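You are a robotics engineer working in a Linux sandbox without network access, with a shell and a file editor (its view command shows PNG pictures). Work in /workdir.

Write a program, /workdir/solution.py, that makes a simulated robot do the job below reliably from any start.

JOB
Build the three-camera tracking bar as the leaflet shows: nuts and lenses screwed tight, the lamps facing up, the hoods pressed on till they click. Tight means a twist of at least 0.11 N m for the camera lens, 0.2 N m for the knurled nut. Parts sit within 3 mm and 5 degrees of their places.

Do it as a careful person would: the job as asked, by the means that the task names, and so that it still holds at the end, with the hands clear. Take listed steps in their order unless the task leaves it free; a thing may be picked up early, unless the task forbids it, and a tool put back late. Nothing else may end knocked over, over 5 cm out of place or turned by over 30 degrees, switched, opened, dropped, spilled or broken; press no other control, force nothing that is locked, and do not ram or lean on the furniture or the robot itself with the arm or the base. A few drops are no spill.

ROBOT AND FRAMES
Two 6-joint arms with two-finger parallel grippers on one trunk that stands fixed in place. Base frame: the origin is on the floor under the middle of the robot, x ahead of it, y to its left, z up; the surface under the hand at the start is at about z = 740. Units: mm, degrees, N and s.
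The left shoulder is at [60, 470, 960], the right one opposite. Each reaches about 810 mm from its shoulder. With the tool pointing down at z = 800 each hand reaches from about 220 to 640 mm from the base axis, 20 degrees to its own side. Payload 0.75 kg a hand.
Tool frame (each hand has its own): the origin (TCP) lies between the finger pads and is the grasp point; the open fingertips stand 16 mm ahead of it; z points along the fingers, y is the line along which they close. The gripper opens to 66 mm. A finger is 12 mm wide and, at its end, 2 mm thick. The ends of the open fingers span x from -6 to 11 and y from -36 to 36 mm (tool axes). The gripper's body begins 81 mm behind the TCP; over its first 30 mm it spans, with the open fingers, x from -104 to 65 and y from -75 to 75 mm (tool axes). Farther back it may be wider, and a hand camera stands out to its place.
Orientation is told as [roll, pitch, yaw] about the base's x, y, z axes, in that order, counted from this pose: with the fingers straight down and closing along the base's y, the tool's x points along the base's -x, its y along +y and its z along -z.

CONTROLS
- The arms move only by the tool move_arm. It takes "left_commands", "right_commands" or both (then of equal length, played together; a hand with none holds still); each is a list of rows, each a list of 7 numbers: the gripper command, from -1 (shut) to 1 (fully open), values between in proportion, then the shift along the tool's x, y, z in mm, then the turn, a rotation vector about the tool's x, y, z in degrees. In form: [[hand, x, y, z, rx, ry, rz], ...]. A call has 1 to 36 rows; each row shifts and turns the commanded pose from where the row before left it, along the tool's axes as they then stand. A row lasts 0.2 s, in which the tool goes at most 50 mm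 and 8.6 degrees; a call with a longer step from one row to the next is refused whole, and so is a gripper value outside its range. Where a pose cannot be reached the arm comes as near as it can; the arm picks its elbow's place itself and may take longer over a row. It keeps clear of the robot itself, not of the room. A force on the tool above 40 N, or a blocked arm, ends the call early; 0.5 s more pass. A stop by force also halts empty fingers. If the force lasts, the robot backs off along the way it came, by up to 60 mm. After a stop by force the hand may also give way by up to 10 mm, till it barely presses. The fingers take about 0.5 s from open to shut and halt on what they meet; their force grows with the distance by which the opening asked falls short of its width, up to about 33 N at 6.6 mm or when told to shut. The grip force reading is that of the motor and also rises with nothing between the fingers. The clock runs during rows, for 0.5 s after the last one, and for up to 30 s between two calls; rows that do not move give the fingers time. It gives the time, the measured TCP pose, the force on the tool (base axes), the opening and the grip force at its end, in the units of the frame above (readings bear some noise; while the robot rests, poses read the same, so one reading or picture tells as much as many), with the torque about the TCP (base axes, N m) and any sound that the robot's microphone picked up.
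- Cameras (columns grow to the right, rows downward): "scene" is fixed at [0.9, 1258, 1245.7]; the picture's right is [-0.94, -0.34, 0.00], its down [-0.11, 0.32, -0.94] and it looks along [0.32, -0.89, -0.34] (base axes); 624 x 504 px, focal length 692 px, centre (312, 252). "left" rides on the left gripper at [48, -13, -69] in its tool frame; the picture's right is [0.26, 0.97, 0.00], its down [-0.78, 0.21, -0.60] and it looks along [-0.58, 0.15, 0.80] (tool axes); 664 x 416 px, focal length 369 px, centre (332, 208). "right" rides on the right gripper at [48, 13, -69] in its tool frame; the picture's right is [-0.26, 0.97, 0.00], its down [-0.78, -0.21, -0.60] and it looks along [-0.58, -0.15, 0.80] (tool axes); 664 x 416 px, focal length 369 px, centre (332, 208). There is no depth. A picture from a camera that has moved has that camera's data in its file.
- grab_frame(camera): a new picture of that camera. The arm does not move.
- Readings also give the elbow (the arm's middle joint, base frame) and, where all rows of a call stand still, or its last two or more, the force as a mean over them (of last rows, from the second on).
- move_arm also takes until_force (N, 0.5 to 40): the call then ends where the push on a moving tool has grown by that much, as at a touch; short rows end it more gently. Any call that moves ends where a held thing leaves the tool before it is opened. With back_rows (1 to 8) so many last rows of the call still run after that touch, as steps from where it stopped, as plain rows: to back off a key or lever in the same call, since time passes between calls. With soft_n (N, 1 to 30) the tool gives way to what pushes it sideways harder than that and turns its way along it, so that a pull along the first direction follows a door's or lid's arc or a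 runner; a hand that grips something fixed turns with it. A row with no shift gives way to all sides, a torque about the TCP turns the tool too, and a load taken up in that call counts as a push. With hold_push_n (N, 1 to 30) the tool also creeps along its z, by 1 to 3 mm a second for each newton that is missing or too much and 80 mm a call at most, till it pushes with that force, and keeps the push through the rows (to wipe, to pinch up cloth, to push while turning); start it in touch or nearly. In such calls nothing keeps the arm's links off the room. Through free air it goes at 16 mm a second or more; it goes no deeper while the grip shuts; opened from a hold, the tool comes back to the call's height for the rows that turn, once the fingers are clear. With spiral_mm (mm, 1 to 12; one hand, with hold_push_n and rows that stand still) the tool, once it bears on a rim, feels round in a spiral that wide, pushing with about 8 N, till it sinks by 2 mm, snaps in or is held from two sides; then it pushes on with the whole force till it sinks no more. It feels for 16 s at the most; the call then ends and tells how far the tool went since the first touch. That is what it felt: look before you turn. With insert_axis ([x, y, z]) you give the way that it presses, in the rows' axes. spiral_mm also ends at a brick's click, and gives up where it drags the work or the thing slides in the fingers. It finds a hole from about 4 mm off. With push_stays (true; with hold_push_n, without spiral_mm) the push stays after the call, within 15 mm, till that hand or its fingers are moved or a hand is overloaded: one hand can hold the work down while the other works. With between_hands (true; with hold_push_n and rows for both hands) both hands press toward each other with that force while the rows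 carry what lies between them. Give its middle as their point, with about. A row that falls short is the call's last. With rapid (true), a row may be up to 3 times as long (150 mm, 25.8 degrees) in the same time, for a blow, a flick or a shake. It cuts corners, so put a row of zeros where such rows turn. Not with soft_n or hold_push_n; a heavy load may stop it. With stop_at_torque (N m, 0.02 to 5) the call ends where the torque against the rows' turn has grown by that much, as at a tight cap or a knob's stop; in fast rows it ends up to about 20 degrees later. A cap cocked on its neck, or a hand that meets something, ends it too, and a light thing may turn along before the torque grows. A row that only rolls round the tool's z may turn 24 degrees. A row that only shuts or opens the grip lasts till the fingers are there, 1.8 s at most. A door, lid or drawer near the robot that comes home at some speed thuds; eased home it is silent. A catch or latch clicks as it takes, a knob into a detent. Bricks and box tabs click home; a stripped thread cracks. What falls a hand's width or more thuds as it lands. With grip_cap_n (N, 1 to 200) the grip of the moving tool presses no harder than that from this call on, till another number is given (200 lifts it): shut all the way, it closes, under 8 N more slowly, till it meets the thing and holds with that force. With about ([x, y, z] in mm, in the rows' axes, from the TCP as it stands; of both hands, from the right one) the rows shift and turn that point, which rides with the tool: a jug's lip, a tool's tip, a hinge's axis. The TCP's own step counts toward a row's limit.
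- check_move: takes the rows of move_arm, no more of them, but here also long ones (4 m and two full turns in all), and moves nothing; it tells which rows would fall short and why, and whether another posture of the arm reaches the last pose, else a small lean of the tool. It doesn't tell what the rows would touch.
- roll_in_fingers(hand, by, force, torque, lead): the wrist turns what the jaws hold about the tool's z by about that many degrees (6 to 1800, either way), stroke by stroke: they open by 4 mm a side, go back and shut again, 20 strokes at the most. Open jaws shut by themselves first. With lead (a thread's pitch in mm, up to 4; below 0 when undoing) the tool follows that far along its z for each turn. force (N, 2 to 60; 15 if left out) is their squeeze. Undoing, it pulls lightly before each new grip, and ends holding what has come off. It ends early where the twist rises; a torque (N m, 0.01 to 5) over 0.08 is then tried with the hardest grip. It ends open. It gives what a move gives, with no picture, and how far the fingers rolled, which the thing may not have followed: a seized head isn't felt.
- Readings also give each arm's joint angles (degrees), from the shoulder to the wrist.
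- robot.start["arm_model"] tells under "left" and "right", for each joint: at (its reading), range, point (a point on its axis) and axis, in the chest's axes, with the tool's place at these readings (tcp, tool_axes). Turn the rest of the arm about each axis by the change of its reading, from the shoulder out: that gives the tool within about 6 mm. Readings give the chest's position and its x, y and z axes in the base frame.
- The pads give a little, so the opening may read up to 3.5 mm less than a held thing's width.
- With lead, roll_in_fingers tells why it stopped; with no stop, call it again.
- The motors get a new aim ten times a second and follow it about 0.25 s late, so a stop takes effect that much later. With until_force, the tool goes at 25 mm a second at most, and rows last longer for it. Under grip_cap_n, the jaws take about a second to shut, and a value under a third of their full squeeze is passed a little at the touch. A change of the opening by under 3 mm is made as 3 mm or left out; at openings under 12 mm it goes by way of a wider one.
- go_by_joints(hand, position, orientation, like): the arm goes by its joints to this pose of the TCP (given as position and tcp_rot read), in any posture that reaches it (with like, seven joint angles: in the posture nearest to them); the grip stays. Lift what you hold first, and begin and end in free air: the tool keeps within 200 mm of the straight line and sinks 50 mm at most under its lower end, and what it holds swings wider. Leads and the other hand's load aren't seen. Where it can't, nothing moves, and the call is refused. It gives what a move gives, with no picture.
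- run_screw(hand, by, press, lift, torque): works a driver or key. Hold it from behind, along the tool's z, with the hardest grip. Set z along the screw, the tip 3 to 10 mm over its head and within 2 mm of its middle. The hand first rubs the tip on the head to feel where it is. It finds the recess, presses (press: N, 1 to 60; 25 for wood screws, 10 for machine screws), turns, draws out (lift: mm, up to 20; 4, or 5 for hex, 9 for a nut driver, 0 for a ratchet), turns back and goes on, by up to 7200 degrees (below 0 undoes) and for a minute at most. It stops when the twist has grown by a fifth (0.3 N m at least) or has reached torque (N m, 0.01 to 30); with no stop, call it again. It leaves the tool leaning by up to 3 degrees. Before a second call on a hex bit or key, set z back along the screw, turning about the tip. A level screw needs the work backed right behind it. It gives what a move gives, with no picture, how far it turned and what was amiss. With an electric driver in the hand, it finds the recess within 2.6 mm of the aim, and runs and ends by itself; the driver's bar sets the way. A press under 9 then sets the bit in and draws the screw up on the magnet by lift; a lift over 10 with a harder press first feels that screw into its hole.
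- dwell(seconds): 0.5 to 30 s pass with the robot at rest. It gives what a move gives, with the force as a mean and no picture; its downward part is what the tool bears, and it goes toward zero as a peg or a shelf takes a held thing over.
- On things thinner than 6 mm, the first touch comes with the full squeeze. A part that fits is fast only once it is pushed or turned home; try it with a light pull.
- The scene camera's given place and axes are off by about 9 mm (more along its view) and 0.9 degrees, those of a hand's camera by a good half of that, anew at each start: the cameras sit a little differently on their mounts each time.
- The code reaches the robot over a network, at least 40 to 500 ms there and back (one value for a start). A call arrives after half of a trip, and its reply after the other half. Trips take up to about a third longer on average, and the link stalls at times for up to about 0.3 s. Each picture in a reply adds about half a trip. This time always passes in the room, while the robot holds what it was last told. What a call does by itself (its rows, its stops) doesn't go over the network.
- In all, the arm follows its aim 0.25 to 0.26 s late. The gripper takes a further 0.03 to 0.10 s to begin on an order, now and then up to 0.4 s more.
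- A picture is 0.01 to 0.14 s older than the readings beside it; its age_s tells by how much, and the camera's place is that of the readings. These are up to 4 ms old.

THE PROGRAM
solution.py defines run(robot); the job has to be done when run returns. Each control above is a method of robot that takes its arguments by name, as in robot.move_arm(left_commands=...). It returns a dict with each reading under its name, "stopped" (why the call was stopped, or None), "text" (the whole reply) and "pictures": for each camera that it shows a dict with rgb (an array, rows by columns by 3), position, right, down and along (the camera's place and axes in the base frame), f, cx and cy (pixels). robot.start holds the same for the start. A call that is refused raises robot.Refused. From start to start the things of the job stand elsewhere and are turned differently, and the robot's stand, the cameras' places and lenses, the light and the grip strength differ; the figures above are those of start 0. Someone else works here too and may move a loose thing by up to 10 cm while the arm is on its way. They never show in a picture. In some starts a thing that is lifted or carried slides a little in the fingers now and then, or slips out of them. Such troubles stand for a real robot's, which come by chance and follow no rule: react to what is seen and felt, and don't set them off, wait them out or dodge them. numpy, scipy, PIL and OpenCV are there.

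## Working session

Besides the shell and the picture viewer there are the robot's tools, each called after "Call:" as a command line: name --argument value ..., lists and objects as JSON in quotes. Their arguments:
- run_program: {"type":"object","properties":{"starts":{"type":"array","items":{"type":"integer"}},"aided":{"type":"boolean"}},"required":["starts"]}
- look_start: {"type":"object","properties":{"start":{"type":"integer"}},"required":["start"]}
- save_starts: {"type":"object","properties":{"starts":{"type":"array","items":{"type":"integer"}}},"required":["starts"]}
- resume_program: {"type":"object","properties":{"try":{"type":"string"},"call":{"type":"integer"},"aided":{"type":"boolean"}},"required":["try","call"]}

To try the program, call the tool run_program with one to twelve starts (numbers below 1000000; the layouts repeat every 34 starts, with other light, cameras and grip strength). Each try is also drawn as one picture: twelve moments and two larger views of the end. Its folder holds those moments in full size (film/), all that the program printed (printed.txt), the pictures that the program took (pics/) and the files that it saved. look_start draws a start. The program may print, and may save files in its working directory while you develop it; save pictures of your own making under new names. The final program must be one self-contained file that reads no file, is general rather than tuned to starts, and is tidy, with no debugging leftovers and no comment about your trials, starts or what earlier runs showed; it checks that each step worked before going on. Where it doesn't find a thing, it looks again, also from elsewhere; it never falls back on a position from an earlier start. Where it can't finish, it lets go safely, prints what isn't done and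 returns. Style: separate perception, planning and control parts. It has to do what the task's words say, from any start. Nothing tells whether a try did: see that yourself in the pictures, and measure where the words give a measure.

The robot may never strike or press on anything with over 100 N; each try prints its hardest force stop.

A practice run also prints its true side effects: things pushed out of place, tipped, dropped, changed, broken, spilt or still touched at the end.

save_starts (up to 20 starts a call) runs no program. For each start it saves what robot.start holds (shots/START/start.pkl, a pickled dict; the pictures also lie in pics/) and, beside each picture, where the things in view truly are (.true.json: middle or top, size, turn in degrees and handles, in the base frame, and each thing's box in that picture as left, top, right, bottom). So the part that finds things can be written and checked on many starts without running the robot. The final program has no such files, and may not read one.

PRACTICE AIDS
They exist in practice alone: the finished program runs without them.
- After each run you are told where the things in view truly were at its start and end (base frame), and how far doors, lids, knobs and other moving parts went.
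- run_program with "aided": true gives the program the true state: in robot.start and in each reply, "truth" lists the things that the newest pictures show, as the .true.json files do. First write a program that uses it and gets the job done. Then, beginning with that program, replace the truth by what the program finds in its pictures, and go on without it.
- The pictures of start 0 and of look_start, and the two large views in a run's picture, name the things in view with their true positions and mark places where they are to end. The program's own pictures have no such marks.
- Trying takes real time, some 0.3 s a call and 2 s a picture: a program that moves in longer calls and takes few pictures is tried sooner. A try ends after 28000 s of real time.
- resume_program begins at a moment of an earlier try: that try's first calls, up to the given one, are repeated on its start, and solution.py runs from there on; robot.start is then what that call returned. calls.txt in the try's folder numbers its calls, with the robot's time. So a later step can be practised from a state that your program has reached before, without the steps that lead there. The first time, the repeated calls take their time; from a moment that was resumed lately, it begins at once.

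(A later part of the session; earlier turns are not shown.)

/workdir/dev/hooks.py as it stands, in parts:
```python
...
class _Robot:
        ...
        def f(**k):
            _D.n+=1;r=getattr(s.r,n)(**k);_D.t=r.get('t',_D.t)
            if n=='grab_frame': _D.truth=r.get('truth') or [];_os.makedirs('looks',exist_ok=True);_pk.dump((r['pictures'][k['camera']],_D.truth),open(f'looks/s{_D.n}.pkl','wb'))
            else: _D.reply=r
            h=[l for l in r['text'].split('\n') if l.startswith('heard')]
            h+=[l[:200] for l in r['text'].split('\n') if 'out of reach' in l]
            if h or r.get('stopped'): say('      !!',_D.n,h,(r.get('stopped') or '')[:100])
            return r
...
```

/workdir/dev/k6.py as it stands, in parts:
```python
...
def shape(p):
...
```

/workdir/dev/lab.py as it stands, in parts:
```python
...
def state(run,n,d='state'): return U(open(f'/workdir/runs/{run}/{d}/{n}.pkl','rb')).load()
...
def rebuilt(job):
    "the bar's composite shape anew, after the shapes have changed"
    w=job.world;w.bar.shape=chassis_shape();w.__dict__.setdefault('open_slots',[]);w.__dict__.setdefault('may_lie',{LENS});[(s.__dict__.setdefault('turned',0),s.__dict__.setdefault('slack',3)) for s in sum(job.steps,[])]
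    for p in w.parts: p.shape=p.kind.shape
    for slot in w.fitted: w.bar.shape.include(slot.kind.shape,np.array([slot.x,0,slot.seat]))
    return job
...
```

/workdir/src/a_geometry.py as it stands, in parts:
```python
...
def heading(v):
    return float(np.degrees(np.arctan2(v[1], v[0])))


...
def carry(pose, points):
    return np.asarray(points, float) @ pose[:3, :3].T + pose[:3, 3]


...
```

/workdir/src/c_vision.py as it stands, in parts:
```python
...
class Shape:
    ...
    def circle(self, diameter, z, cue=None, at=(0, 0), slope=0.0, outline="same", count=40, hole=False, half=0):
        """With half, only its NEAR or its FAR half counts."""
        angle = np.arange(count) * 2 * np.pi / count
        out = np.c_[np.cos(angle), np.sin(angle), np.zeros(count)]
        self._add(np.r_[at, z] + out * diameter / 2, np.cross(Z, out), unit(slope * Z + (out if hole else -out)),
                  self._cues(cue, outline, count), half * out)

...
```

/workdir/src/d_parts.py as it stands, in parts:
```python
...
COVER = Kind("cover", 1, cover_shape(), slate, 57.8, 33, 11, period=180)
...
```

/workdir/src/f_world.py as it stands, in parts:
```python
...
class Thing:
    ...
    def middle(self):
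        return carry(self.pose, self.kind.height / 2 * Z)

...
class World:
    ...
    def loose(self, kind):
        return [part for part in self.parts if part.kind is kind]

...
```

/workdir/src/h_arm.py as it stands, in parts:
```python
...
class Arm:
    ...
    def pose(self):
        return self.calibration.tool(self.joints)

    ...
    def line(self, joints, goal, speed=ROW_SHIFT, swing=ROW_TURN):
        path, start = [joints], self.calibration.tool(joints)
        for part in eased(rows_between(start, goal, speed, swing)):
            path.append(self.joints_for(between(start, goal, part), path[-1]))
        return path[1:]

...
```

```bash
cd /workdir && cat dev/hooks.py dev/lab.py dev/e.py dev/simplan.py tools/build.py dev/k7.py dev/k4.py
```

```text
# ---- development hooks (not part of the final program) ----
import pickle as _pk, time as _time, traceback as _tb, os as _os
np.set_printoptions(precision=1,suppress=True,linewidth=220)
class _D: f=None;n=0;t=0;truth=[];pic=0;job=None;reply=None;t0=_time.time()
def say(*a):
    _D.f=_D.f or open('out.txt','w');print(*a,file=_D.f,flush=True)
class _Robot:
    def __init__(s,r): s.r=r;s.start=r.start;s.Refused=r.Refused
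    def __getattr__(s,n):
        def f(**k):
            _D.n+=1;r=getattr(s.r,n)(**k);_D.t=r.get('t',_D.t)
            if n=='grab_frame': _D.truth=r.get('truth') or [];_os.makedirs('looks',exist_ok=True);_pk.dump((r['pictures'][k['camera']],_D.truth),open(f'looks/s{_D.n}.pkl','wb'))
            else: _D.reply=r
            h=[l for l in r['text'].split('\n') if l.startswith('heard')]
            h+=[l[:200] for l in r['text'].split('\n') if 'out of reach' in l]
            if h or r.get('stopped'): say('      !!',_D.n,h,(r.get('stopped') or '')[:100])
            return r
        return f
def _tr(thing):
    k=thing.kind.name.split()[-1];c=[t for t in _D.truth if t['name'].split()[-1]==k]
    if not c or thing.pose is None: return None
    return min(c,key=lambda t:np.linalg.norm(np.array(t['centre'][:2])-thing.middle[:2]))
def _desc(thing):
    if thing.pose is None: return thing.kind.name+' lost'
    t=_tr(thing);s=f"{thing.kind.name.split()[-1]}{'' if thing.fresh else '(stale)'} s{getattr(thing,'support',0):.2f} {thing.middle} y{heading(thing.pose[:3,2 if thing.lying else 0]):.1f} t{thing.tilt:.1f}"
    return s+(f" |T {t['centre']} y{t['yaw']} t{t['tilt']}" if t else '')
def _snap(pic,tag,things):
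    _D.pic+=1;im=(255*(pic.colour[...,::-1]*.72).clip(0,1)**.7).astype('uint8').copy();back=inverse(pic.pose)
    for th in things:
        if th.pose is None: continue
        e=Edges(pic,th.shape,back@th.pose,[(s,back@p) for s,p in _D.job.world.in_front(pic,th)])
        for p in e.pixels: cv2.circle(im,tuple(np.round(p*16).astype(int)),8,(0,255,255) if th.fresh else (255,0,255),-1,cv2.LINE_AA,4)
    cv2.putText(im,f'{_D.n} {tag}',(4,16),0,.55,(255,0,0),2);cv2.imwrite(f'd{_D.n:04d}.jpg',im)
def _wrap(cls,name,before=None,after=None):
    old=getattr(cls,name)
    def new(s,*a,**k):
        if before: before(s,*a,**k)
        r=old(s,*a,**k)
        if after: after(s,r,*a,**k)
        return r
    setattr(cls,name,new)
_notice=World.notice
def _n(w,pic,held=None):
    before=list(w.things);_notice(w,pic,held);_D.last=pic
    for t in before:
        if t not in w.things: say('    - gone',_desc(t))
    for t in w.things:
        if t not in before: say('    + new',_desc(t))
World.notice=_n
_sight=sight
def sight(picture,shape,guess,*a,**k):
    f=_sight(picture,shape,guess,*a,**k);_D.fits.append((f.pose,f.support));return f
_D.fits=[]
_look=Skills.look
def _l(s,arm,*needed):
    _D.fits=[];_D.last=None;_os.makedirs('looks',exist_ok=True);v,s.planner.views=s.planner.views,[]
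    with open(f'looks/{_D.n+1}.pkl','wb') as f: _P(f).dump((_D.job,arm,needed))
    s.planner.views=v
    try: _look(s,arm,*needed)
    finally:
        if _D.last is not None:
            for t in s.world.things:
                t.support=next((v for p,v in _D.fits if p is t.pose),0)
            H=s.holder;shown=list(dict.fromkeys([*needed,*([arm.load] if arm.load else [])]))
            say(f'    look {_D.n} {arm.side[0]}',' ; '.join(map(_desc,shown)))
            b=s.world.bar
            for t in shown:
                if t is not b and b in shown and b.pose is not None:
                    r=inverse(b.pose)@t.pose;T,B=_tr(t),_tr(b);x=''
                    if T and B:
                        d=np.array(T['centre'])-B['centre'];x=f"T {b.pose[:3,:3].T[:2,:2]@d[:2]} {T['foot_top_z'][0]-740}"
                    say('         rel',r[:3,3],f'tilt {angle_between(r[:3,2],Z):.1f} yaw {wrap(heading(r[:3,0]),t.kind.period or 1e-3):.2f}',x,*(['held',H.held[:3,3],f'open {H.opening}'] if H and t is H.load else []))
            _snap(_D.last,_tb.extract_stack()[-2].name,s.world.things)
Skills.look=_l
def _force(a): return np.array(_D.reply[a.side+'_ft_force'])
_wrap(Skills,'make',lambda s,m:say(f'  MOVE {m.grasp.arm.side} {m.grasp.thing.kind.name} {m.grasp.thing.middle} lean {m.grasp.lean} twist {m.grasp.twist} yaw {heading(m.grasp.planned[:3,1])-90:.0f} ->',('slot',m.slot.x) if m.slot else 'drag' if m.drags else 'down',m.grasp.thing.at(m.tool@m.grasp.held).middle,f'yaw {heading(m.tool[:3,1])-90:.0f}'))
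_wrap(Skills,'take',after=lambda s,r,g:say('    taken open',g.arm.opening,'off',step_of(inverse(g.tool())@g.arm.pose)[:3],'F',_force(g.arm)))
_wrap(Skills,'fasten',lambda s,p,slot:say('  FASTEN',p.kind.name,slot.x))
def _h(a):
    b=_D.job.world.bar
    return (inverse(b.pose)@a.pose@(a.held if a.load else np.eye(4)))[:3,3] if b.pose is not None else ''
_wrap(Arm,'press',lambda a,f:setattr(_D,'h',_h(a)),lambda a,r,f:say(f'      press {f}',_D.h,'->',_h(a),'F',_force(a)))
_wrap(Arm,'wiggle',after=lambda a,r,g,f,rad,l:say(f'      wiggle {rad} ->',_h(a),'F',_force(a)))
def _sk(a,*x): _D.tr=[_h(a)]
_wrap(Arm,'sink',_sk,lambda a,r,g,st,f:(say(f'      sink {r}',*_D.tr,'F',_force(a)),setattr(_D,'tr',None)))
_D.tr=None
_wrap(Arm,'ease_to',after=lambda a,*x:_D.tr is not None and _D.tr.append(_h(a)))
_J=open('joints.txt','w')
def _send(a,r,steps,aim,**k):
    st=[f.name for f in _tb.extract_stack() if f.name not in('new','_send','send','play','follow','run','_run','build','<module>','_l')][-3:]
    _J.write(f"{_D.n} {a.side[0]} {'.'.join(st):32s} n{len(steps)} q {np.array2string(np.degrees(a.joints),precision=2)} lead {np.array2string(np.degrees(aim-a.joints),precision=2)} p {a.pose[:3,3]} F {_force(a)} o {a.opening}\n");_J.flush()
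_wrap(Arm,'send',after=_send)
_wrap(Arm,'settle',lambda a,*x,**k:setattr(_D,'n0',_D.n),lambda a,r,g,*x,**k:say(f'      settle {_D.n-_D.n0} calls',a.pose[:3,3]-g[:3,3]))
def _r(a,r,angle,*x,**k):
    if angle>0: say(f'      stroke {a.roll:.0f} stop {r} twist {a.twist:.2f}',_h(a),'F',_force(a),a.opening)
    elif angle>-STROKE: _D.tw.append((round(float(a.twist),2),a.opening))
_D.tw=[]
_wrap(Arm,'roll_to',after=_r)
_wrap(Skills,'tighten',lambda *a:setattr(_D,'tw',[]),lambda s,r,a,slot,fr:say(f'      tighten {r:.2f} idle',np.array2string(fr,precision=2),'net',[round(x[0]-y,2) for x,y in zip(_D.tw,fr.tolist())],[x[1] for x in _D.tw],_h(a)))
_wrap(Arm,'close',lambda a,*x:setattr(_D,'h',_h(a)),lambda a,r,*x:x and say('      close',_D.h,'->',_h(a),a.opening))
_SHARED={k.name:k for k in (CHASSIS,COVER,*SMALL_KINDS)};_SHARED.update({k.name+'.s':k.shape for k in list(_SHARED.values())})
class _P(_pk.Pickler):
    def persistent_id(s,o):
        if isinstance(o,_Robot): return 'robot'
        if isinstance(o,type) and globals().get(o.__name__) is o and o.__module__==Job.__module__: return 'class '+o.__name__
        return next((k for k,v in _SHARED.items() if v is o),None) if isinstance(o,(Kind,Shape)) else None
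def _adv(job,slots):
    say(f'== call {_D.n} t {_D.t:.0f} real {_time.time()-_D.t0:.0f} step {slots[0].kind.name} x{len(slots)} missing',[k.name for k in job.world.missing()])
    _os.makedirs('state',exist_ok=True)
    with open(f'state/{_D.n}.pkl','wb') as f: _P(f).dump(job)
    if _D.n>GUARD[2] or _time.time()-_D.t0>GUARD[3] or _os.path.exists('/workdir/STOP') or slots[0].kind.name==GUARD[4]: raise _Abort
_wrap(Job,'advance',_adv)
class _Abort(BaseException): pass
_D.sb=0;_D.row=0
def _rec(j):
    say('  SETBACK',_tb.format_exc().strip().split('\n')[-1][:200]);_D.sb+=1;_D.row+=1
    if _D.sb>=GUARD[0] or _D.row>=GUARD[1]: raise _Abort
_wrap(Job,'recover',_rec)
_wrap(Job,'record',lambda *a:setattr(_D,'row',0))
def _cal(j,r):
    for a in j.rig.arms: say('cal',a.side,len(a.calibration.finger_fits),[(f.count,round(f.support,2),p) for _,f,p in a.calibration.sightings],np.degrees(a.calibration.offsets),a.calibration.values[6:9])
_wrap(Job,'calibrate',after=_cal)
_run=run
def run(robot):
    robot=_Robot(robot)
    try:
        if RESUME:
            class U(_pk.Unpickler):
                def persistent_load(s,k): return robot if k=='robot' else globals()[k[6:]] if k.startswith('class ') else _SHARED[k]
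            job=U(open(f'/workdir/runs/{RESUME[0]}/state/{RESUME[1]}.pkl','rb')).load();_D.job=job;_D.n=int(RESUME[1])
            for a,b in zip(sum(job.steps,[]),sum(leaflet(),[])): a.__dict__.update({**b.__dict__,'turned':a.turned})
            Job.__init__=lambda s,r:setattr(s,'__dict__',job.__dict__);Job.calibrate=lambda s:None
        else: _wrap(Job,'__init__',after=lambda j,r,x:setattr(_D,'job',j))
        _run(robot)
    except _Abort: say('ABORT');print('dev abort')
    except BaseException:
        say(_tb.format_exc());raise
    finally: say(f'END calls {_D.n} t {_D.t:.0f} real {_time.time()-_D.t0:.0f}')
"offline access to saved job states"
import sys,pickle,json,glob,os,time;sys.path.insert(0,'/workdir/src')
from j_job import *
import j_job
from PIL import Image
np.set_printoptions(precision=1,suppress=True,linewidth=220)
SH={k.name:k for k in (CHASSIS,COVER,*SMALL_KINDS)};SH.update({k.name+'.s':k.shape for k in list(SH.values())})
class U(pickle.Unpickler):
    def persistent_load(s,k): return None if k=='robot' else getattr(j_job,k[6:]) if k.startswith('class ') else SH[k]
def state(run,n,d='state'): return U(open(f'/workdir/runs/{run}/{d}/{n}.pkl','rb')).load()
def shot(path):
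    s=json.load(open(path+'.json'));s['rgb']=np.array(Image.open(path+'.png').convert('RGB'));return s
def picture(arm,s):
    arm.joints=arm.chain.nearest(camera_pose(s)@inverse(arm.calibration.given_mount),arm.posture(camera_pose(s)@inverse(arm.calibration.given_mount)))
    return Picture(s,arm.pose@arm.calibration.mount,finger_hulls(arm.pose,arm.opening))
def overlay(s,pic,items,name,k=2,crop=None):
    im=cv2.resize(s['rgb'][...,::-1],None,fx=k,fy=k,interpolation=cv2.INTER_CUBIC);back=inverse(pic.pose)
    for shape,pose,hid in items:
        e=Edges(pic,shape,back@pose,[(a,back@b) for a,b in hid])
        if not len(e.pixels): continue
        o,c=e.match(3)
        for p,ok in zip(e.pixels,(abs(o)<1.3)&(c>.3)): cv2.circle(im,tuple(np.round(((p+.5)*k-.5)*16).astype(int)),20,(0,255,255) if ok else (255,0,255),-1,cv2.LINE_AA,4)
    if crop: im=im[crop[1]*k:crop[3]*k,crop[0]*k:crop[2]*k]
    cv2.imwrite(name,im)
def looked(run,n):
    "job, arm, needed, shot, picture of a logged look (state from just before it)"
    job,arm,needed=state(run,n,'looks');s,truth=pickle.load(open(f'/workdir/runs/{run}/looks/s{n}.pkl','rb'))
    class R:
        def grab_frame(_,camera): return {'pictures':{camera:s}}
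    job.rig.robot=R();job.truth=truth
    return job,arm,needed,s
def rebuilt(job):
    "the bar's composite shape anew, after the shapes have changed"
    w=job.world;w.bar.shape=chassis_shape();w.__dict__.setdefault('open_slots',[]);w.__dict__.setdefault('may_lie',{LENS});[(s.__dict__.setdefault('turned',0),s.__dict__.setdefault('slack',3)) for s in sum(job.steps,[])]
    for p in w.parts: p.shape=p.kind.shape
    for slot in w.fitted: w.bar.shape.include(slot.kind.shape,np.array([slot.x,0,slot.seat]))
    return job
def replay(run,n):
    job,arm,needed,s=looked(run,n);rebuilt(job);fits=[]
    import f_world,i_skills,e_finding
    def spy(*a,**k):
        f=e_finding.sight(*a,**k);fits.append(f);return f
    f_world.sight=i_skills.sight=spy;err=None
    try: job.skills.look(arm,*needed)
    except Setback as e: err=str(e)
    for t in job.world.things: t.fit=next((f for f in fits if f.pose is t.pose),None)
    return job,arm,needed,s,err,fits
def truth_of(job,t):
    c=[x for x in job.truth if x['name'].split()[-1]==t.kind.name.split()[-1]]
    return min(c,key=lambda x:np.linalg.norm(np.array(x['centre'][:2])-t.middle[:2])) if c else None
def looks(run,pattern=''):
    import re
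    return [int(n) for n,rest in re.findall(r'look (\d+) \w (.*)',open(f'/workdir/runs/{run}/out.txt').read()) if re.search(pattern,rest)]
import re
def sub(f,a,b,n=1):
    p='/workdir/src/'+f;s=open(p).read();assert s.count(a)>=1,(f,a[:60]);assert n!=1 or s.count(a)==1,(f,a[:60],s.count(a));open(p,'w').write(s.replace(a,b))
def cut(f,start,end,new):
    p='/workdir/src/'+f;s=open(p).read();i=s.index(start);j=s.index(end,i) if end else len(s);open(p,'w').write(s[:i]+new+s[j:])
"offline: run the job's planning on the true layouts with ideal skills"
import os,sys;sys.path.insert(0,"/workdir/dev");os.chdir("/workdir")
from dv import *
from j_job import *
from layouts import things
KINDS={'chassis':CHASSIS,'cover':COVER,'camera':CAMERA,'nut':NUT,'lens':LENS,'ring':RING,'hood':HOOD}
class FakeRobot:
    def __init__(s,n): s.start=pickle.load(open(f'shots/{n}/start.pkl','rb'))
class Fake:
    def __init__(s,job): s.j=job;s.w=job.world;s.log=[];s.grasp=None;s.holder=None
    def make(s,m):
        s.grasp=g=m.grasp
        if m.drags: s.drag(g,m.tool@g.held)
        elif m.slot: s.insert(g.arm,m.slot,m.tool[:3,:3])
        else: s.put_down(g.arm,m.tool)
    def tag(s,g): return f'{g.thing.kind.name[-4:]}{g.arm.side[0].upper()}{g.lean}'+(f't{g.twist}' if g.twist else '')
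    def insert(s,arm,slot,R):
        g=s.grasp;g.thing.pose=slot.tool(s.w.bar,g.held,R,slot.landing)@g.held;s.log.append('I:'+s.tag(g))
    def put_down(s,arm,tool):
        g=s.grasp;p=g.thing;a=p.middle;ly=p.lying;p.pose=tool@g.held;p.pose=p.kind.resting(p.middle,heading(p.pose[:3,2]),90) if p.lying else p.kind.resting(p.middle,heading(p.levelled()[:3,0]),180*(p.tilt>90))
        s.log.append(('R:' if ly and not p.lying else 'S:')+s.tag(g)+f'({a[0]:.0f},{a[1]:.0f}>{p.middle[0]:.0f},{p.middle[1]:.0f})')
    def drag(s,g,end): g.thing.pose=end;s.log.append('D:'+s.tag(g)+f'>{end[0,3]:.0f},{end[1,3]:.0f}')
    def fasten(s,part,slot):
        a=s.j.planner.server(slot);o=slot.pose(s.w.bar,slot.grip+35)[:3,3];assert a.chain.stretch(frame(hand_axes(0),o))<592
def make(n):
    job=Job(FakeRobot(n));job.skills=Fake(job);w=job.world
    for t in things(n):
        k=KINDS.get(t['name'].split()[-1])
        if k is CHASSIS: w.bar.pose=truepose(t)
        elif k: w.add(Thing(k,truepose(t)),None)
    job.views_left=0;job.search=lambda:setattr(job,'views_left',0)
    return job
if __name__=='__main__':
    for n in map(int,sys.argv[1:]):
        job=make(n);t0=time.time();res='ok'
        import signal
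        def alarm(*a): raise KeyboardInterrupt('time')
        signal.signal(signal.SIGALRM,alarm);signal.alarm(25)
        try: job.build()
        except (Stuck,KeyboardInterrupt,TypeError) as e: res='STUCK '+str(e)
        signal.alarm(0);L=job.skills.log
        if res!='ok': print('   left',[(p.kind.name[-4:],*p.middle[:2].round().tolist(),round(heading(p.pose[:3,2 if p.lying else 0]))) for p in job.world.parts],'nx',job.world.nearest_x)
        print(n,res,len(L),f'{time.time()-t0:.0f}s',[k.name for k in job.world.missing()],' '.join(L[:30]) if os.environ.get('V') or res!='ok' else ''.join(l[0] for l in L),flush=True)
"python tools/build.py [dev [RUN CALL]] -> solution.py"
import glob,os,re,sys
HEAD=open('/workdir/src/head.txt').read()
parts=[]
for f in sorted(glob.glob('/workdir/src/[a-z]_*.py')):
    lines=[l for l in open(f).read().split('\n') if not re.match(r'(from \S+ import|import) ',l)]
    parts.append('\n'.join(lines).strip('\n'))
text=HEAD+'\n\n'+'\n\n\n'.join(parts)+'\n'
if len(sys.argv)>1:
    text+='\n\nRESUME=%r\nGUARD=%s\n'%(sys.argv[2:] or None,os.environ.get('G',"(9,4,2200,4500,'')"))+open('/workdir/dev/hooks.py').read()
open('/workdir/solution.py','w').write(text);compile(text,'solution.py','exec');print(text.count('\n'),'lines')
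from lab import *
job=rebuilt(state('033_start17',661));w=job.world;P=job.planner
for t in w.things: print(t.kind.name,t.middle,round(heading(t.pose[:3,2 if t.lying else 0])))
part=w.loose(LENS)[0];arm=job.rig.arms[0]
for yaw in heading(part.pose[:3,2])+np.array([0,180]):
  for tw in (-40,-28,28,40,90,-90):
    for lean in (20,30,40,50):
        g=Grasp(arm,part,part,yaw,lean,tw);sp=hand_spheres(arm,g.opening)
        if arm.chain.stretch(g.planned)<600: print(round(yaw),tw,lean,round(arm.chain.stretch(g.planned)),round(P.room(g.planned,sp,part),1),[None if (q:=arm.posture(g.planned@shift(z=-b))) is None else np.degrees(q) for b in (0,45)])
from lab import *
ims=[]
for a in sys.argv[1:]:
    run,n=a.split(':');job,arm,needed,s,err,fits=replay(run,int(n))
    part=needed[-1] if needed else arm.load;pic=Picture(s,arm.pose@arm.calibration.mount,finger_hulls(arm.pose,arm.opening))
    c=pic.pixels_of(part.middle).round().astype(int);x=max(0,c[0]-80);y=max(0,c[1]-90)
    s=dict(s,rgb=(255*(pic.colour*1.1).clip(0,1)**.7).astype('uint8'))
    overlay(s,pic,[(part.shape,part.pose,job.world.in_front(pic,part))],'/tmp/o.png',4,(x,y,x+160,y+180));ims.append(cv2.imread('/tmp/o.png'))
cv2.imwrite('/workdir/view/m.png',np.hstack(ims))
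```

```bash
cd /workdir/runs && for s in 39 52 64; do echo "=== $s"; grep -n -B12 "did not close on the hood" 034_start$s/out.txt | cut -c1-220 | head -32; done
```

```text
=== 39
760-      sink True [-2.2  1.6 49. ] [ 0.5  0.1 47.1] F [3.1 5.1 4.2]
761-      press 4 [ 0.5  0.1 47.1] -> [ 0.4  0.2 46.6] F [-3.2 -5.5  5.2]
762-    look 1163 r chassis s0.88 [439.2  43.1 747.9] y89.2 t0.5 |T [447.0, 42.0, 770.0] y-91.0 t0 ; hood s0.98 [438.8  42.3 804.6] y-0.5 t3.3 |T [445.0, 40.0, 804.0] y-147.0 t4
763-         rel [-0.3  0.1 46.8] tilt 3.7 yaw 0.00 T [-2.  2.] 44.0 held [12.4  0.2 30.6] open 52.9
764-    look 1167 r chassis s0.84 [439.   43.  748.2] y89.3 t0.6 |T [447.0, 42.0, 770.0] y-91.0 t0 ; hood s0.99 [439.8  43.4 803.5] y-0.6 t0.6 |T [446.0, 41.0, 803.0] y-146.0 t0
765-         rel [ 0.2 -0.2 45.4] tilt 0.1 yaw 0.00 T [-1.  1.] 45.0
766-== call 1167 t 2376 real 3548 step hood x2 missing []
767-  FASTEN hood 0.0
768-    look 1170 l chassis s0.91 [440.3  44.  746.6] y89.9 t0.4 |T [447.0, 42.0, 770.0] y-91.0 t0 ; hood s0.98 [439.5  43.6 803.6] y-0.5 t0.5 |T [446.0, 41.0, 803.0] y-146.0 t0
769-         rel [-0.1  1.1 47.1] tilt 0.3 yaw 0.00 T [-1.  1.] 45.0
770-      settle 3 calls [ 9.4  6.9 -3.5]
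771-      close [  4.3 -10.7  72.4] -> [-2.6 -2.3 75. ] 37.9
772:  SETBACK <run_path>.Setback: the fingers did not close on the hood as they should
=== 52
634-      sink True [-3.6  2.2 47.6] [-1.1  0.5 46.8] F [-4.3 -7.4  2.1]
635-      press 4 [-1.1  0.5 46.8] -> [-0.5 -0.1 46.1] F [-0.8 -0.2  5.2]
636-    look 1042 r chassis s0.88 [436.1  39.6 747. ] y90.4 t0.1 |T [440.0, 36.0, 770.0] y-90.0 t0 ; hood s0.97 [435.5  38.7 803.7] y15.6 t0.8 |T [439.0, 35.0, 803.0] y22.0 t2
637-         rel [-0.7  0.6 46.8] tilt 0.8 yaw 0.00 T [-1.  1.] 44.0 held [11.   0.1 29.2] open 53.8
638-    look 1046 r chassis s0.91 [435.8  39.6 746.5] y90.4 t0.0 |T [440.0, 36.0, 770.0] y-90.0 t0 ; hood s1.00 [435.5  38.9 803.2] y15.8 t0.6 |T [440.0, 35.0, 803.0] y23.0 t0
639-         rel [-0.9  0.5 46.8] tilt 0.6 yaw -0.00 T [-1.  0.] 45.0
640-== call 1046 t 2166 real 3347 step hood x2 missing []
641-  FASTEN hood 0.0
642-    look 1049 l chassis s0.93 [435.3  39.7 747.6] y90.4 t0.3 |T [440.0, 36.0, 770.0] y-90.0 t0 ; hood s0.98 [434.9  39.4 804. ] y15.9 t0.5 |T [440.0, 35.0, 803.0] y23.0 t0
643-         rel [-0.2  0.3 46.6] tilt 0.7 yaw -0.00 T [-1.  0.] 45.0
644-      settle 3 calls [-14.3 -14.7   3.3]
645-      close [-17.5  12.2  78.3] -> [-17.4  12.3  78.8] 64.8
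646:  SETBACK <run_path>.Setback: the fingers did not close on the hood as they should
=== 64
576-      sink True [-0.4  0.7 46.9] F [0.6 0.2 4.1]
577-      press 4 [-0.4  0.7 46.9] -> [-0.3  0.2 45.2] F [ 0.  -0.9 10.3]
578-    look 970 r chassis s0.85 [437.1  39.3 748.2] y90.8 t0.5 |T [436.0, 38.0, 770.0] y-89.0 t0 ; hood s0.99 [436.7  38.8 803.7] y14.4 t1.6 |T [435.0, 37.0, 803.0] y47.0 t2
579-         rel [-0.1  0.4 45.6] tilt 1.9 yaw -0.00 T [-1.  1.] 44.0 held [12.4  0.1 29.4] open 53.8
580-    look 974 r chassis s0.82 [437.9  39.8 747.4] y91.1 t0.6 |T [436.0, 38.0, 770.0] y-89.0 t0 ; hood s0.98 [437.   39.2 804.2] y16.1 t0.5 |T [435.0, 38.0, 803.0] y46.0 t0
581-         rel [-0.6  1.5 46.9] tilt 0.3 yaw -0.00 T [0. 1.] 45.0
582-== call 974 t 1876 real 3017 step hood x2 missing []
583-  FASTEN hood 0.0
584-    look 977 l chassis s0.96 [437.3  39.9 746.4] y91.5 t0.6 |T [436.0, 38.0, 770.0] y-89.0 t0 ; hood s0.99 [436.5  40.2 804.1] y16.1 t0.6 |T [435.0, 38.0, 803.0] y46.0 t0
585-         rel [ 0.6  1.3 47.8] tilt 0.1 yaw 0.00 T [0. 1.] 45.0
586-      settle 3 calls [-13.7 -14.4   5.6]
587-      close [-16.2  13.3  81.7] -> [-16.2  13.2  81.7] 65.4
588:  SETBACK <run_path>.Setback: the fingers did not close on the hood as they should
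```

```bash
cd /workdir/runs && awk '$1>=1168 && $1<=1178' 034_start39/joints.txt | cut -c1-260; echo;  awk '$1>=1047 && $1<=1056' 034_start52/joints.txt | cut -c1-260; echo; awk '$1>=975 && $1<=984' 034_start64/joints.txt | cut -c1-260; sed -n 646,665p 034_start52/out.txt | cut -c1-200
```

```text
1168 r travel.park.go                   n22 q [  1.17 -11.68 128.9    6.19  62.24   0.53] lead [ 0.96  0.02 -0.43 -2.28  0.46  2.36] p [ 327.3 -449.   929.5] F [ 5.3  0.8 -1.6] o 66.0
1169 l fasten.travel.go                 n20 q [47.48 53.19 46.35 -0.01 79.71  1.06] lead [ 0.81 -0.37  0.6   0.96 -0.27 -0.64] p [445.1  50.4 842.1] F [0.  0.  2.5] o 66.0
1171 l advance.fasten.glide             n8 q [48.61 55.9  47.16  1.21 75.96  1.3 ] lead [-0.3  -0.    0.74 -0.1  -0.55  0.17] p [435.6  37.7 810.7] F [ 0.6 -0.7  9. ] o 66.0
1172 l click.grip_upright.settle        n5 q [48.54 55.71 47.46  1.32 75.46  0.59] lead [-0.79 -0.96  0.38 -0.34  0.03  0.11] p [436.4  37.3 811.1] F [  6.5 -10.4   5.1] o 66.0
1173 l click.grip_upright.settle        n5 q [48.46 55.62 47.63  1.22 75.38  0.53] lead [-0.72 -0.9   0.26 -0.22  0.09  0.26] p [437.1  38.3 811.1] F [  5.4 -10.6   2.4] o 66.0
1174 l click.grip_upright.settle        n5 q [46.94 55.57 47.64  0.7  74.73  0.54] lead [ 0.78 -0.86 -0.44  0.28  0.73  0.24] p [451.3  47.9 811.5] F [ 7.8 -8.8 -3.1] o 66.0
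1175 l click.grip_upright.close         n5 q [47.92 55.56 47.17  1.   75.51  0.75] lead [-0.65 -0.61  0.11 -0.22 -0.74 -0.11] p [442.9  41.  814.1] F [ 4.8 -9.   0.6] o 37.9
1176 l recover.let_go.relax             n2 q [47.89 55.43 47.32  1.11 75.68  0.69] lead [ 0.03  0.13 -0.15 -0.11 -0.18  0.05] p [442.2  41.7 814.6] F [-8.4  7.8 -0.1] o 37.8
1177 l recover.let_go.open_to           n3 q [47.68 55.41 47.33  0.7  75.9   0.79] lead [ 0.24  0.15 -0.16  0.3  -0.39 -0.04] p [444.3  44.5 814.7] F [-2.2  2.5 -0.2] o 53.9
1178 l recover.let_go.glide             n7 q [47.61 53.7  42.86  0.6  83.09  0.82] lead [ 0.34 -1.27 -0.    0.18 -0.68 -0.08] p [443.9  46.7 855.1] F [-0.2  0.  -4.2] o 53.9

1047 r travel.park.go                   n22 q [  1.45 -11.55 128.67   3.86  63.13   3.76] lead [ 0.96  0.15 -0.22 -1.81  0.57  2.06] p [ 329.1 -450.3  931. ] F [ 5.9  1.3 -0.6] o 65.7
1048 l fasten.travel.go                 n20 q [48.67 53.36 46.02 -0.83 78.78  0.5 ] lead [ 0.91 -0.15  0.56  1.21 -0.21 -0.55] p [442.6  47.3 842.5] F [-0.5  0.4  1.9] o 65.9
1050 l advance.fasten.glide             n8 q [51.16 55.58 45.96  1.17 75.69  0.84] lead [-1.51  0.66  1.34 -0.64 -0.87  0.21] p [422.3  22.  820.5] F [-2.7 -2.1 12.2] o 66.1
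1051 l click.grip_upright.settle        n7 q [51.08 55.53 46.29  1.43 75.13 -0.21] lead [-1.81  0.71  0.87 -0.95 -0.19 -0.48] p [422.6  21.5 819.3] F [ -1.3 -10.7  16.1] o 66.1
1052 l click.grip_upright.settle        n7 q [51.06 55.17 47.08  1.46 74.41 -0.66] lead [-1.79  1.06  0.12 -0.94  0.46 -0.19] p [422.6  21.8 818.9] F [-11.3  -3.9  14.7] o 66.1
1053 l click.grip_upright.settle        n7 q [51.02 55.55 46.44  1.47 74.97 -0.89] lead [-1.76  0.63  0.16 -0.94 -0.16 -0.03] p [422.9  22.  818.3] F [-11.  -11.3  17.5] o 66.1
1054 l click.grip_upright.close         n5 q [50.99 55.58 46.29  1.57 75.19 -0.84] lead [-0.3   0.58  0.31 -0.18 -0.24 -0.08] p [422.8  22.1 818.7] F [-17.3  -1.8  17.7] o 64.8
1055 l recover.let_go.relax             n2 q [51.   55.64 46.12  1.57 75.3  -0.92] lead [-0.02 -0.06  0.17 -0.   -0.12  0.08] p [422.8  21.8 819. ] F [ -5.4 -15.5  14. ] o 64.6
1056 l recover.let_go.open_to           n3 q [51.   55.61 46.25  1.47 75.11 -0.9 ] lead [-0.01 -0.02  0.04  0.1   0.08  0.06] p [423.2  21.9 818.7] F [ -5.8 -14.8  13.1] o 66.1

975 r travel.park.go                   n22 q [  2.85 -11.9  128.41   2.54  65.23   2.42] lead [ 0.42  0.71 -0.45 -1.44 -0.39  0.97] p [ 324.5 -449.1  932.5] F [ 5.3  1.7 -0.4] o 65.8
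976 l fasten.travel.go                 n20 q [47.95 53.89 45.05 -0.21 82.21 -0.65] lead [ 0.87 -0.16  0.69  0.7  -0.43 -0.57] p [444.   46.4 843.8] F [ 1.8 -0.6  2.5] o 65.8
978 l advance.fasten.glide             n8 q [50.38 55.33 46.56  1.23 78.26 -0.3 ] lead [-1.4   0.97  0.94 -0.58 -0.83  0.24] p [424.4  24.4 821.6] F [-5.4  0.4 14.7] o 66.1
979 l click.grip_upright.settle        n7 q [50.38 55.15 47.05  1.34 77.47 -1.03] lead [-1.8   1.1   0.36 -0.76  0.09 -0.71] p [424.7  23.4 820.9] F [-2.9 -8.1 18.3] o 66.1
980 l click.grip_upright.settle        n7 q [50.29 55.14 47.07  1.55 77.36 -1.57] lead [-1.71  1.08  0.41 -0.95  0.14 -0.29] p [425.   23.3 820.8] F [-9.7 -5.4 20.6] o 66.1
981 l click.grip_upright.settle        n7 q [50.29 55.31 46.77  1.55 77.6  -1.76] lead [-1.72  0.91  0.72 -0.92 -0.12 -0.17] p [425.1  23.2 820.6] F [-18.4  -0.1  22. ] o 66.1
982 l click.grip_upright.close         n5 q [50.25 55.44 46.51  1.65 77.83 -1.82] lead [-0.29  0.49  0.62 -0.18 -0.26 -0.04] p [425.2  23.2 820.6] F [-18.6   0.8  22.5] o 65.4
983 l recover.let_go.relax             n2 q [50.25 55.66 46.07  1.64 78.26 -1.81] lead [-0.   -0.22  0.44  0.01 -0.43 -0.02] p [425.2  23.2 820.7] F [-17.9   1.9  17.5] o 65.4
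984 l recover.let_go.open_to           n3 q [50.22 55.7  46.    1.64 78.28 -1.83] lead [ 0.03 -0.26  0.51  0.01 -0.45  0.01] p [425.5  23.3 820.6] F [-13.7  -3.3  17.3] o 66.1
  SETBACK <run_path>.Setback: the fingers did not close on the hood as they should
== call 1057 t 2198 real 3395 step hood x2 missing []
  FASTEN hood 0.0
    look 1059 l chassis s0.92 [435.9  40.4 747.7] y90.5 t0.4 |T [440.0, 36.0, 770.0] y-90.0 t0 ; hood s0.99 [435.6  39.9 804.1] y15.8 t0.6 |T [440.0, 36.0, 803.0] y34.0 t0
         rel [-0.2  0.3 46.6] tilt 0.8 yaw 0.00 T [0. 0.] 45.0
      settle 3 calls [ 0.5 -0.  -2.1]
      close [-2.8 -2.7 72.8] -> [-3.2 -2.2 73.2] 53.6
      press 8 [-3.2 -2.2 73.2] -> [-3.1 -1.7 72.5] F [-5.1  4.8  8.2]
      press 15 [-3.1 -1.7 72.5] -> [-3.3 -1.7 72. ] F [ 0.5 -1.3 18.2]
      !! 1067 ['heard: snap'] 
      press 21 [-3.3 -1.7 72. ] -> [-3.5 -1.5 69.9] F [ 2.  -3.7 22. ]
    look 1071 l chassis s0.90 [435.9  40.6 747.3] y90.5 t0.5 |T [440.0, 36.0, 770.0] y-90.0 t0 ; hood s0.99 [435.6  40.4 802.7] y15.8 t0.5 |T [440.0, 36.0, 802.0] y34.0 t0
         rel [ 0.   0.2 45.5] tilt 0.8 yaw 0.00 T [0. 0.] 44.0
== call 1071 t 2222 real 3429 step hood x1 missing []
  MOVE right hood [ 401.7 -413.7  758.2] lean 0 twist 0 yaw 5 -> ('slot', -160.0) [ 436.8 -119.7  802.4] yaw 0
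    look 1074 r hood s0.98 [ 403.1 -415.6  758.5] y5.4 t0.3 |T [400.0, -420.0, 758.0] y11.0 t0
      settle 1 calls [-0.1 -0.1  0.1]
      sink True [-455.6   32.9   35.2] F [ 1.1 -1.1  2.1]
    taken open 53.6 off [1.3 0.4 0.1] F [-3.  -0.1  4.2]
    look 1080 r chassis s0.85 [435.3  40.4 748.4] y90.4 t0.2 |T [440.0, 36.0, 770.0] y-90.0 t0 ; hood s0.95 [ 435.7 -122.   845.5] y-0.0 t0.6 |T [438.0, -126.0, 845.0] y5.0 t0
```

```bash
cd /workdir/runs && grep -h "SETBACK" 034_start*/out.txt | sed 's/.*Setback: //' | cut -c1-90 | sort | uniq -c | sort -rn; tail -25 034_start67/out.txt | cut -c1-220
```

```text
      8 the nut is not seen where it should be
      6 the lens is not seen where it should be
      5 the lens lies otherwise than planned for
      5 the camera is not seen where it should be
      4 the nut lies otherwise than planned for
      3 the fingers did not close on the hood as they should
      2 the lens does not rest in its place
      2 the lamp ring is not seen where it should be
      2 the fingers did not close on the nut as they should
      2 the chassis is not seen where it should be
      2   SETBACK <run_path>.Stuck: no part can be taken as the things lie
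      1 the nut is not seen on the bar
      1 the lens is not seen on the bar
      1 the hood is not seen where it should be
      1 stopped in row 7 (right hand): the held thing left the tool; the commanded pose is now the
      1 stopped in row 7 (left hand): the held thing left the tool; the commanded pose is now the 
      1 stopped in row 6 (right hand): the held thing left the tool; the commanded pose is now the
      1 stopped in row 6 (right hand): the force on the tool passed its limit at 40 N (the reading
      1 stopped in row 5 (right hand): the held thing left the tool; the commanded pose is now the
      1 stopped in row 2 (left hand): the force on the tool passed its limit at 40 N (the readings
      1 stopped in row 12 (left hand): the held thing left the tool; the commanded pose is now the
    taken open 33.1 off [-0.5  0.2  0.1] F [4.8 0.4 0.5]
    look 166 l chassis s0.87 [434.9 -39.2 747.8] y89.7 t0.3 |T [440.0, -35.0, 770.0] y-90.0 t0 ; camera s0.99 [431.  -36.5 788.6] y-0.2 t0.6 |T [436.0, -33.0, 788.0] y0.0 t1
         rel [ 2.9  4.2 29.8] tilt 0.3 yaw 0.08 T [2. 4.] 29.0 held [10.9 -0.1 33.3] open 33.1
      settle 5 calls [ 0.7  0.1 -0.1]
    look 172 l chassis s0.87 [434.9 -39.2 747.7] y89.7 t0.2 |T [440.0, -35.0, 770.0] y-90.0 t0 ; camera s0.99 [434.  -39.3 785.6] y0.1 t0.1 |T [439.0, -35.0, 785.0] y0.0 t1
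         rel [ 0.   1.  26.9] tilt 0.1 yaw 0.45 T [-0.  1.] 27.0 held [10.9 -0.1 33.4] open 33.1
      sink False [ 0.   1.  26.9] [ 1.  -1.2 25.4] [ 0.1 -1.  24.3] [ 0.9  0.5 23.6] [ 2.1  1.3 20.4] F [ 0.6 -0.4  1.8]
      wiggle 1.5 -> [ 0.8  1.8 19.9] F [ 4.3 -4.5  4.6]
      sink False [ 0.8  1.8 19.9] F [ 4.3 -4.5  4.6]
      wiggle 2.5 -> [ 1.5 -0.6 19.2] F [0.6 0.2 2. ]
      sink True [ 1.5 -0.6 19.2] [ 0.6 -1.5 17.5] F [-3.   2.7  0.7]
      sink False [ 0.6 -1.5 17.5] F [-3.   2.7  0.7]
      wiggle 1.5 -> [ 1.2 -0.8 15.2] F [ 7.7 -8.5  0.8]
      sink False [ 1.2 -0.8 15.2] [ 1.2 -0.6 14.3] F [ 4.4 -4.7  1.8]
      wiggle 2.5 -> [ 2.5  0.9 11.1] F [  9.9 -10.8   2.9]
      sink True [ 2.5  0.9 11.1] F [  9.9 -10.8   2.9]
      press 4 [ 2.5  0.9 11.1] -> [ 2.6  0.9 11.2] F [ 4.2 -3.3  4.1]
    look 184 l chassis s0.86 [432.6 -36.8 747.9] y89.7 t0.3 |T [438.0, -33.0, 770.0] y-90.0 t0 ; camera s1.00 [432.5 -36.8 769.7] y-0.5 t1.9 |T [438.0, -33.0, 770.0] y0.0 t1
         rel [-0.6  0.3 10.8] tilt 2.0 yaw -0.23 T [0. 0.] 11.0 held [10.1  0.  33.9] open 33.1
    look 188 l chassis s0.88 [432.1 -37.1 747.6] y89.7 t0.3 |T [438.0, -33.0, 770.0] y-90.0 t0 ; camera s1.00 [431.9 -35.7 770.7] y-0.6 t0.1 |T [438.0, -33.0, 769.0] y0.0 t0
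         rel [ 1.4  0.2 12. ] tilt 0.2 yaw -0.30 T [0. 0.] 11.0
== call 188 t 390 real 546 step camera x2 missing []
== call 188 t 390 real 546 step camera x1 missing []
  SETBACK <run_path>.Stuck: no part can be taken as the things lie
END calls 189 t 396 real 551
```

```bash
cd /workdir/runs && for s in 45 48 64; do echo "=== $s"; grep -B5 -A4 "otherwise than" 034_start$s/out.txt | cut -c1-200 | head -24; done
```

```text
=== 45
    + new lens s0.00 [444.4 372.7 753.2] y31.2 t90.0 |T [453.0, 369.0, 754.0] y-149.0 t90
    look 436 l 
== call 436 t 879 real 1416 step lens x3 missing []
  MOVE left lens [444.4 372.7 753.2] lean -30 twist 0 yaw 31 -> down [261.6  40.  759.6] yaw -100
    look 438 l lens s0.92 [443.1 369.1 754.3] y-148.9 t90.1 |T [453.0, 369.0, 754.0] y-149.0 t90
  SETBACK <run_path>.Setback: the lens lies otherwise than planned for
== call 438 t 885 real 1423 step lens x3 missing []
  MOVE left lens [443.1 369.1 754.3] lean -20 twist 0 yaw -149 -> down [261.6  40.  760.8] yaw -100
    look 441 l lens s0.95 [442.6 372.6 754.8] y-148.7 t90.0 |T [453.0, 369.0, 754.0] y-149.0 t90
      settle 1 calls [-0.1 -0.2 -0.9]
=== 48
    look 691 l chassis s0.96 [429.9 -44.1 749.2] y89.5 t0.1 |T [432.0, -44.0, 770.0] y-91.0 t0 ; nut s0.93 [431.4  36.4 792. ] y59.1 t0.0 |T [433.0, 36.0, 792.0] y144.0 t0
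         rel [80.6 -0.7 42.1] tilt 0.1 yaw 0.00 T [80.  -0.3] 44.0
== call 691 t 1328 real 2131 step lens x3 missing []
  MOVE left lens [489.6 320.2 755.6] lean -30 twist 0 yaw 76 -> down [362.  -20.  759.6] yaw -40
    look 693 l lens s0.89 [485.8 314.3 757.3] y-105.2 t90.1 |T [488.0, 316.0, 754.0] y-106.0 t90
  SETBACK <run_path>.Setback: the lens lies otherwise than planned for
== call 693 t 1333 real 2137 step lens x3 missing []
  MOVE left lens [485.8 314.3 757.3] lean -30 twist 0 yaw -105 -> down [362.  -20.  759.6] yaw -40
    - gone lens(stale) s0.89 [485.8 314.3 757.3] y-105.2 t90.1 |T [488.0, 316.0, 754.0] y-106.0 t90
    + new lens s0.00 [487.7 318.7 754.3] y-104.3 t90.2 |T [488.0, 316.0, 754.0] y-106.0 t90
--
      press 3 [11.3 55.9 14.8] -> [10.7 55.2 14.6] F [ 2.7 -5.4  7.4]
    look 1033 l 
== call 1033 t 1950 real 3006 step lens x1 missing []
  MOVE right lens [367.9 -16.6 752.7] lean -30 twist 0 yaw -220 -> down [ 542.  -220.   759.6] yaw 80
    look 1036 r lens s0.88 [371.8 -23.1 750.9] y-39.5 t90.1 |T [367.0, -21.0, 754.0] y-130.0 t90
  SETBACK <run_path>.Setback: the lens lies otherwise than planned for
== call 1036 t 1963 real 3020 step lens x1 missing []
  MOVE right lens [371.8 -23.1 750.9] lean 20 twist 0 yaw -40 -> down [ 542.  -220.   753.6] yaw -80
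    look 1038 r lens s0.96 [366.9 -18.4 755.1] y139.7 t89.9 |T [367.0, -21.0, 754.0] y-130.0 t90
  SETBACK <run_path>.Setback: the lens lies otherwise than planned for
== call 1038 t 1972 real 3030 step lens x1 missing []
  MOVE right lens [366.9 -18.4 755.1] lean -20 twist 0 yaw -220 -> down [ 542.  -220.   760.8] yaw 80
    look 1040 r lens s0.92 [367.  -19.4 755.9] y139.9 t89.9 |T [367.0, -21.0, 754.0] y-130.0 t90
=== 64
    look 569 r chassis s0.97 [437.6  41.2 748.2] y91.4 t0.7 |T [436.0, 38.0, 770.0] y-89.0 t0 ; lens s0.84 [ 442.6 -119.3  797.3] y45.8 t0.1 |T [439.0, -122.0, 798.0] y40.0 t0
         rel [-160.4   -0.9   40.1] tilt 0.7 yaw -0.00 T [-160.     0.8] 41.0
== call 569 t 1102 real 1833 step lens x2 missing []
  MOVE left lens [496.3 441.  753.9] lean -30 twist 0 yaw 3 -> down [500.4 440.  759.6] yaw -40
    look 572 l lens s0.91 [493.7 442.2 755.4] y-178.5 t90.1 |T [492.0, 442.0, 754.0] y-179.0 t90
  SETBACK <run_path>.Setback: the lens lies otherwise than planned for
== call 572 t 1113 real 1847 step lens x2 missing []
  MOVE left lens [493.7 442.2 755.4] lean 0 twist 0 yaw 1 -> down [500.4 440.  753.6] yaw -20
    look 574 l lens s0.81 [493.1 442.5 755.6] y-178.3 t89.8 |T [492.0, 442.0, 754.0] y-179.0 t90
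      settle 1 calls [-1.  -0.1 -1.1]
```

```bash
cd /workdir && cat > dev/k9.py <<'E'
from lab import *
import matplotlib;matplotlib.use('Agg');import matplotlib.pyplot as plt
def plot(job,name='view/m.png',extra=()):
    fig,ax=plt.subplots(figsize=(11,5))
    for t in job.world.things:
        p=carry(t.pose,t.shape.points);ax.plot(-p[:,1],p[:,0],'.',ms=1.5);ax.text(-t.middle[1],t.middle[0],t.kind.name[-4:],fontsize=7)
    for p in extra: ax.plot(-p[:,1],p[:,0],'k.',ms=1)
    ax.set_aspect('equal');ax.grid();fig.tight_layout();fig.savefig('/workdir/'+name,dpi=90)
if __name__=='__main__':
    job=rebuilt(state(sys.argv[1],sys.argv[2]));plot(job)
    for t in job.world.things: print(t.kind.name,t.middle,round(heading(t.pose[:3,2 if t.lying else 0])))
E
cd dev && python k9.py 034_start67 188; ls ../runs/034_start67/state
```

```text
101.pkl
116.pkl
130.pkl
157.pkl
188.pkl
22.pkl
25.pkl
28.pkl
31.pkl
33.pkl
36.pkl
38.pkl
40.pkl
43.pkl
46.pkl
49.pkl
52.pkl
71.pkl
88.pklTraceback (most recent call last):
  File "/workdir/dev/k9.py", line 2, in <module>
    import matplotlib;matplotlib.use('Agg');import matplotlib.pyplot as plt
    ^^^^^^^^^^^^^^^^^
ModuleNotFoundError: No module named 'matplotlib'
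```

```bash
cd /workdir && cat > dev/k9.py <<'E'
from lab import *
def plot(job,name='view/m.png',extra=()):
    im=np.full((620,1300,3),255,np.uint8);f=lambda p:(int(650-p[1]),int(800-p[0]))
    for x in range(200,801,100): cv2.line(im,f((x,-650)),f((x,650)),(220,220,220));cv2.putText(im,str(x),f((x,648)),0,.4,(0,0,0))
    for y in range(-600,601,100): cv2.line(im,f((200,y)),f((800,y)),(220,220,220));cv2.putText(im,str(y),f((190,y)),0,.4,(0,0,0))
    for t in job.world.things:
        for p in carry(t.pose,t.shape.points): cv2.circle(im,f(p),0,(200,0,0))
        cv2.putText(im,t.kind.name[-4:],f(t.middle+(20,0,0)),0,.4,(0,0,200))
    for ps in extra:
        for p in ps: cv2.circle(im,f(p),0,(0,0,0))
    cv2.imwrite('/workdir/'+name,im)
if __name__=='__main__':
    job=rebuilt(state(sys.argv[1],sys.argv[2]));plot(job)
    for t in job.world.things: print(t.kind.name,t.middle,round(heading(t.pose[:3,2 if t.lying else 0])))
E
cd dev && python k9.py 034_start67 188; grep -n "MOVE\|SETB" ../runs/034_start67/out.txt | cut -c1-170
```

```text
chassis [432.1 -37.1 747.6] 90
cover [599.7  87.7 755. ] 81
lens [433.3 447.2 760.4] -60
lens [507.6 366.6 756.4] -99
nut [ 319.7 -230.9  748.5] -1
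hood [ 518.9 -363.6  758.5] -2
nut [ 398.1 -321.   748.7] 1
hood [ 688.2 -412.2  757.1] 7
lamp ring [ 416.7 -484.5  745. ] 9
lamp ring [ 546.  -528.9  744.4] 7
lens [364.6 202.  755.7] 76
camera [638.8 289.5 758.1] 43
lamp ring [ 340.3 -312.3  745.4] -7
hood [ 719.1 -290.6  757.4] 3
42:  MOVE left lens [421.6 188.3 754.6] lean -30 twist 0 yaw 20 -> down [437.3 440.  759.6] yaw -60
51:  MOVE left camera [375.1 108.2 758.3] lean 0 twist 0 yaw -72 -> down [437.3 320.  758.5] yaw -20
60:  MOVE right chassis [469.8 -72.1 746.1] lean 0 twist 0.0 yaw 1 -> drag [437.  -40.  746.1] yaw 0
67:  MOVE left chassis [448.5 -40.7 748.3] lean 0 twist 0.0 yaw -4 -> drag [437.  -40.  748.3] yaw 0
74:  MOVE left camera [435.2 319.6 759.7] lean 0 twist 0 yaw -20 -> down [332.3  -0.  758.5] yaw -60
83:  MOVE right camera [330.3   1.  758.8] lean 0 twist 0 yaw 31 -> ('slot', -160.0) [ 435.3 -198.2  768.1] yaw -0
102:  MOVE left camera [368.3 380.1 764. ] lean 20 twist 0 yaw -97 -> ('slot', 0.0) [435.6 -39.5 770.7] yaw -90
129:  SETBACK <run_path>.Stuck: no part can be taken as the things lie
```

View /workdir/view/m.png

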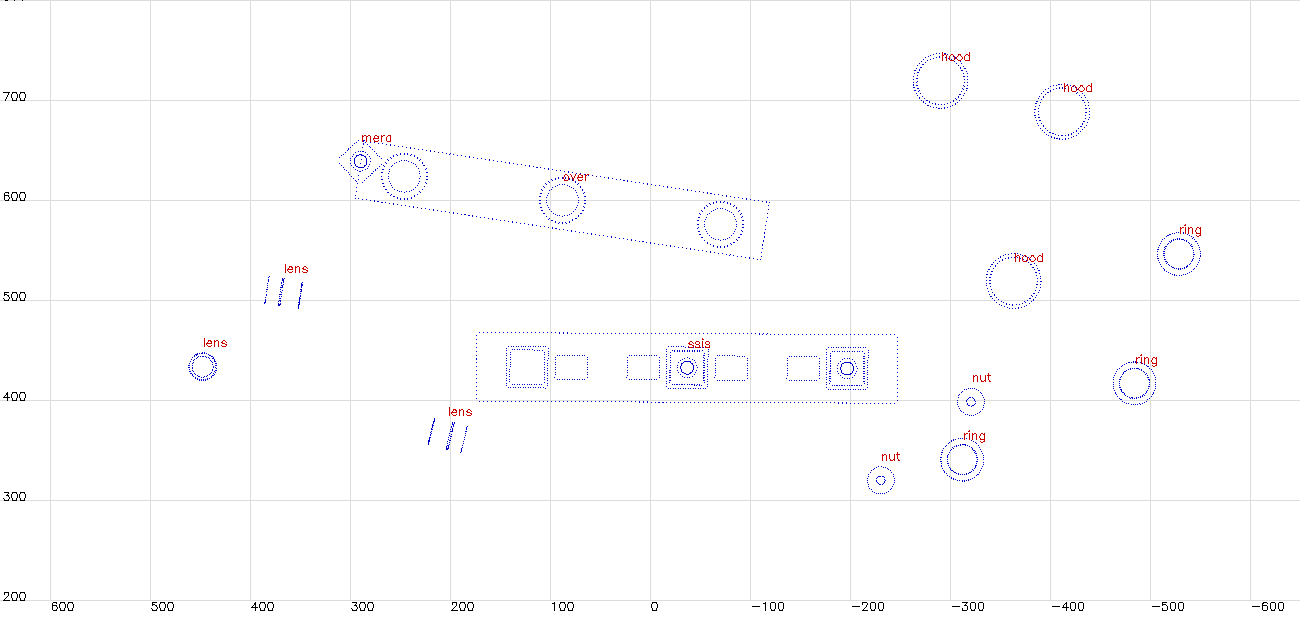

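```bash
cd /workdir && grep -n "cover" runs/034_start67/out.txt | cut -c1-190; for n in 49 52 71 88 101 116 130 157 188; do cd dev; python - <<E
from lab import *
j=state('034_start67',$n);c=j.world.loose(COVER)
print($n,[(t.middle,round(heading(t.pose[:3,0])),round(t.seen_from)) for t in c])
E
cd ..; done
```

```text
2:    + new cover s0.00 [598.7  91.6 755.4] y81.6 t0.1 |T [596.0, 36.0, 758.0] y-98.0 t0
49 [(array([601.7,  91.6, 755.2]), 82, 224)]
52 [(array([601.7,  91.6, 755.2]), 82, 224)]
71 [(array([601.7,  91.6, 755.2]), 82, 224)]
88 [(array([601.7,  91.6, 755.2]), 82, 224)]
101 [(array([601.7,  91.6, 755.2]), 82, 224)]
116 [(array([602.9,  91.4, 755.6]), 82, 214)]
130 [(array([605.3,  86.7, 756.1]), 82, 244)]
157 [(array([605.3,  86.7, 756.1]), 82, 244)]
188 [(array([599.7,  87.7, 755. ]), 81, 177)]
```

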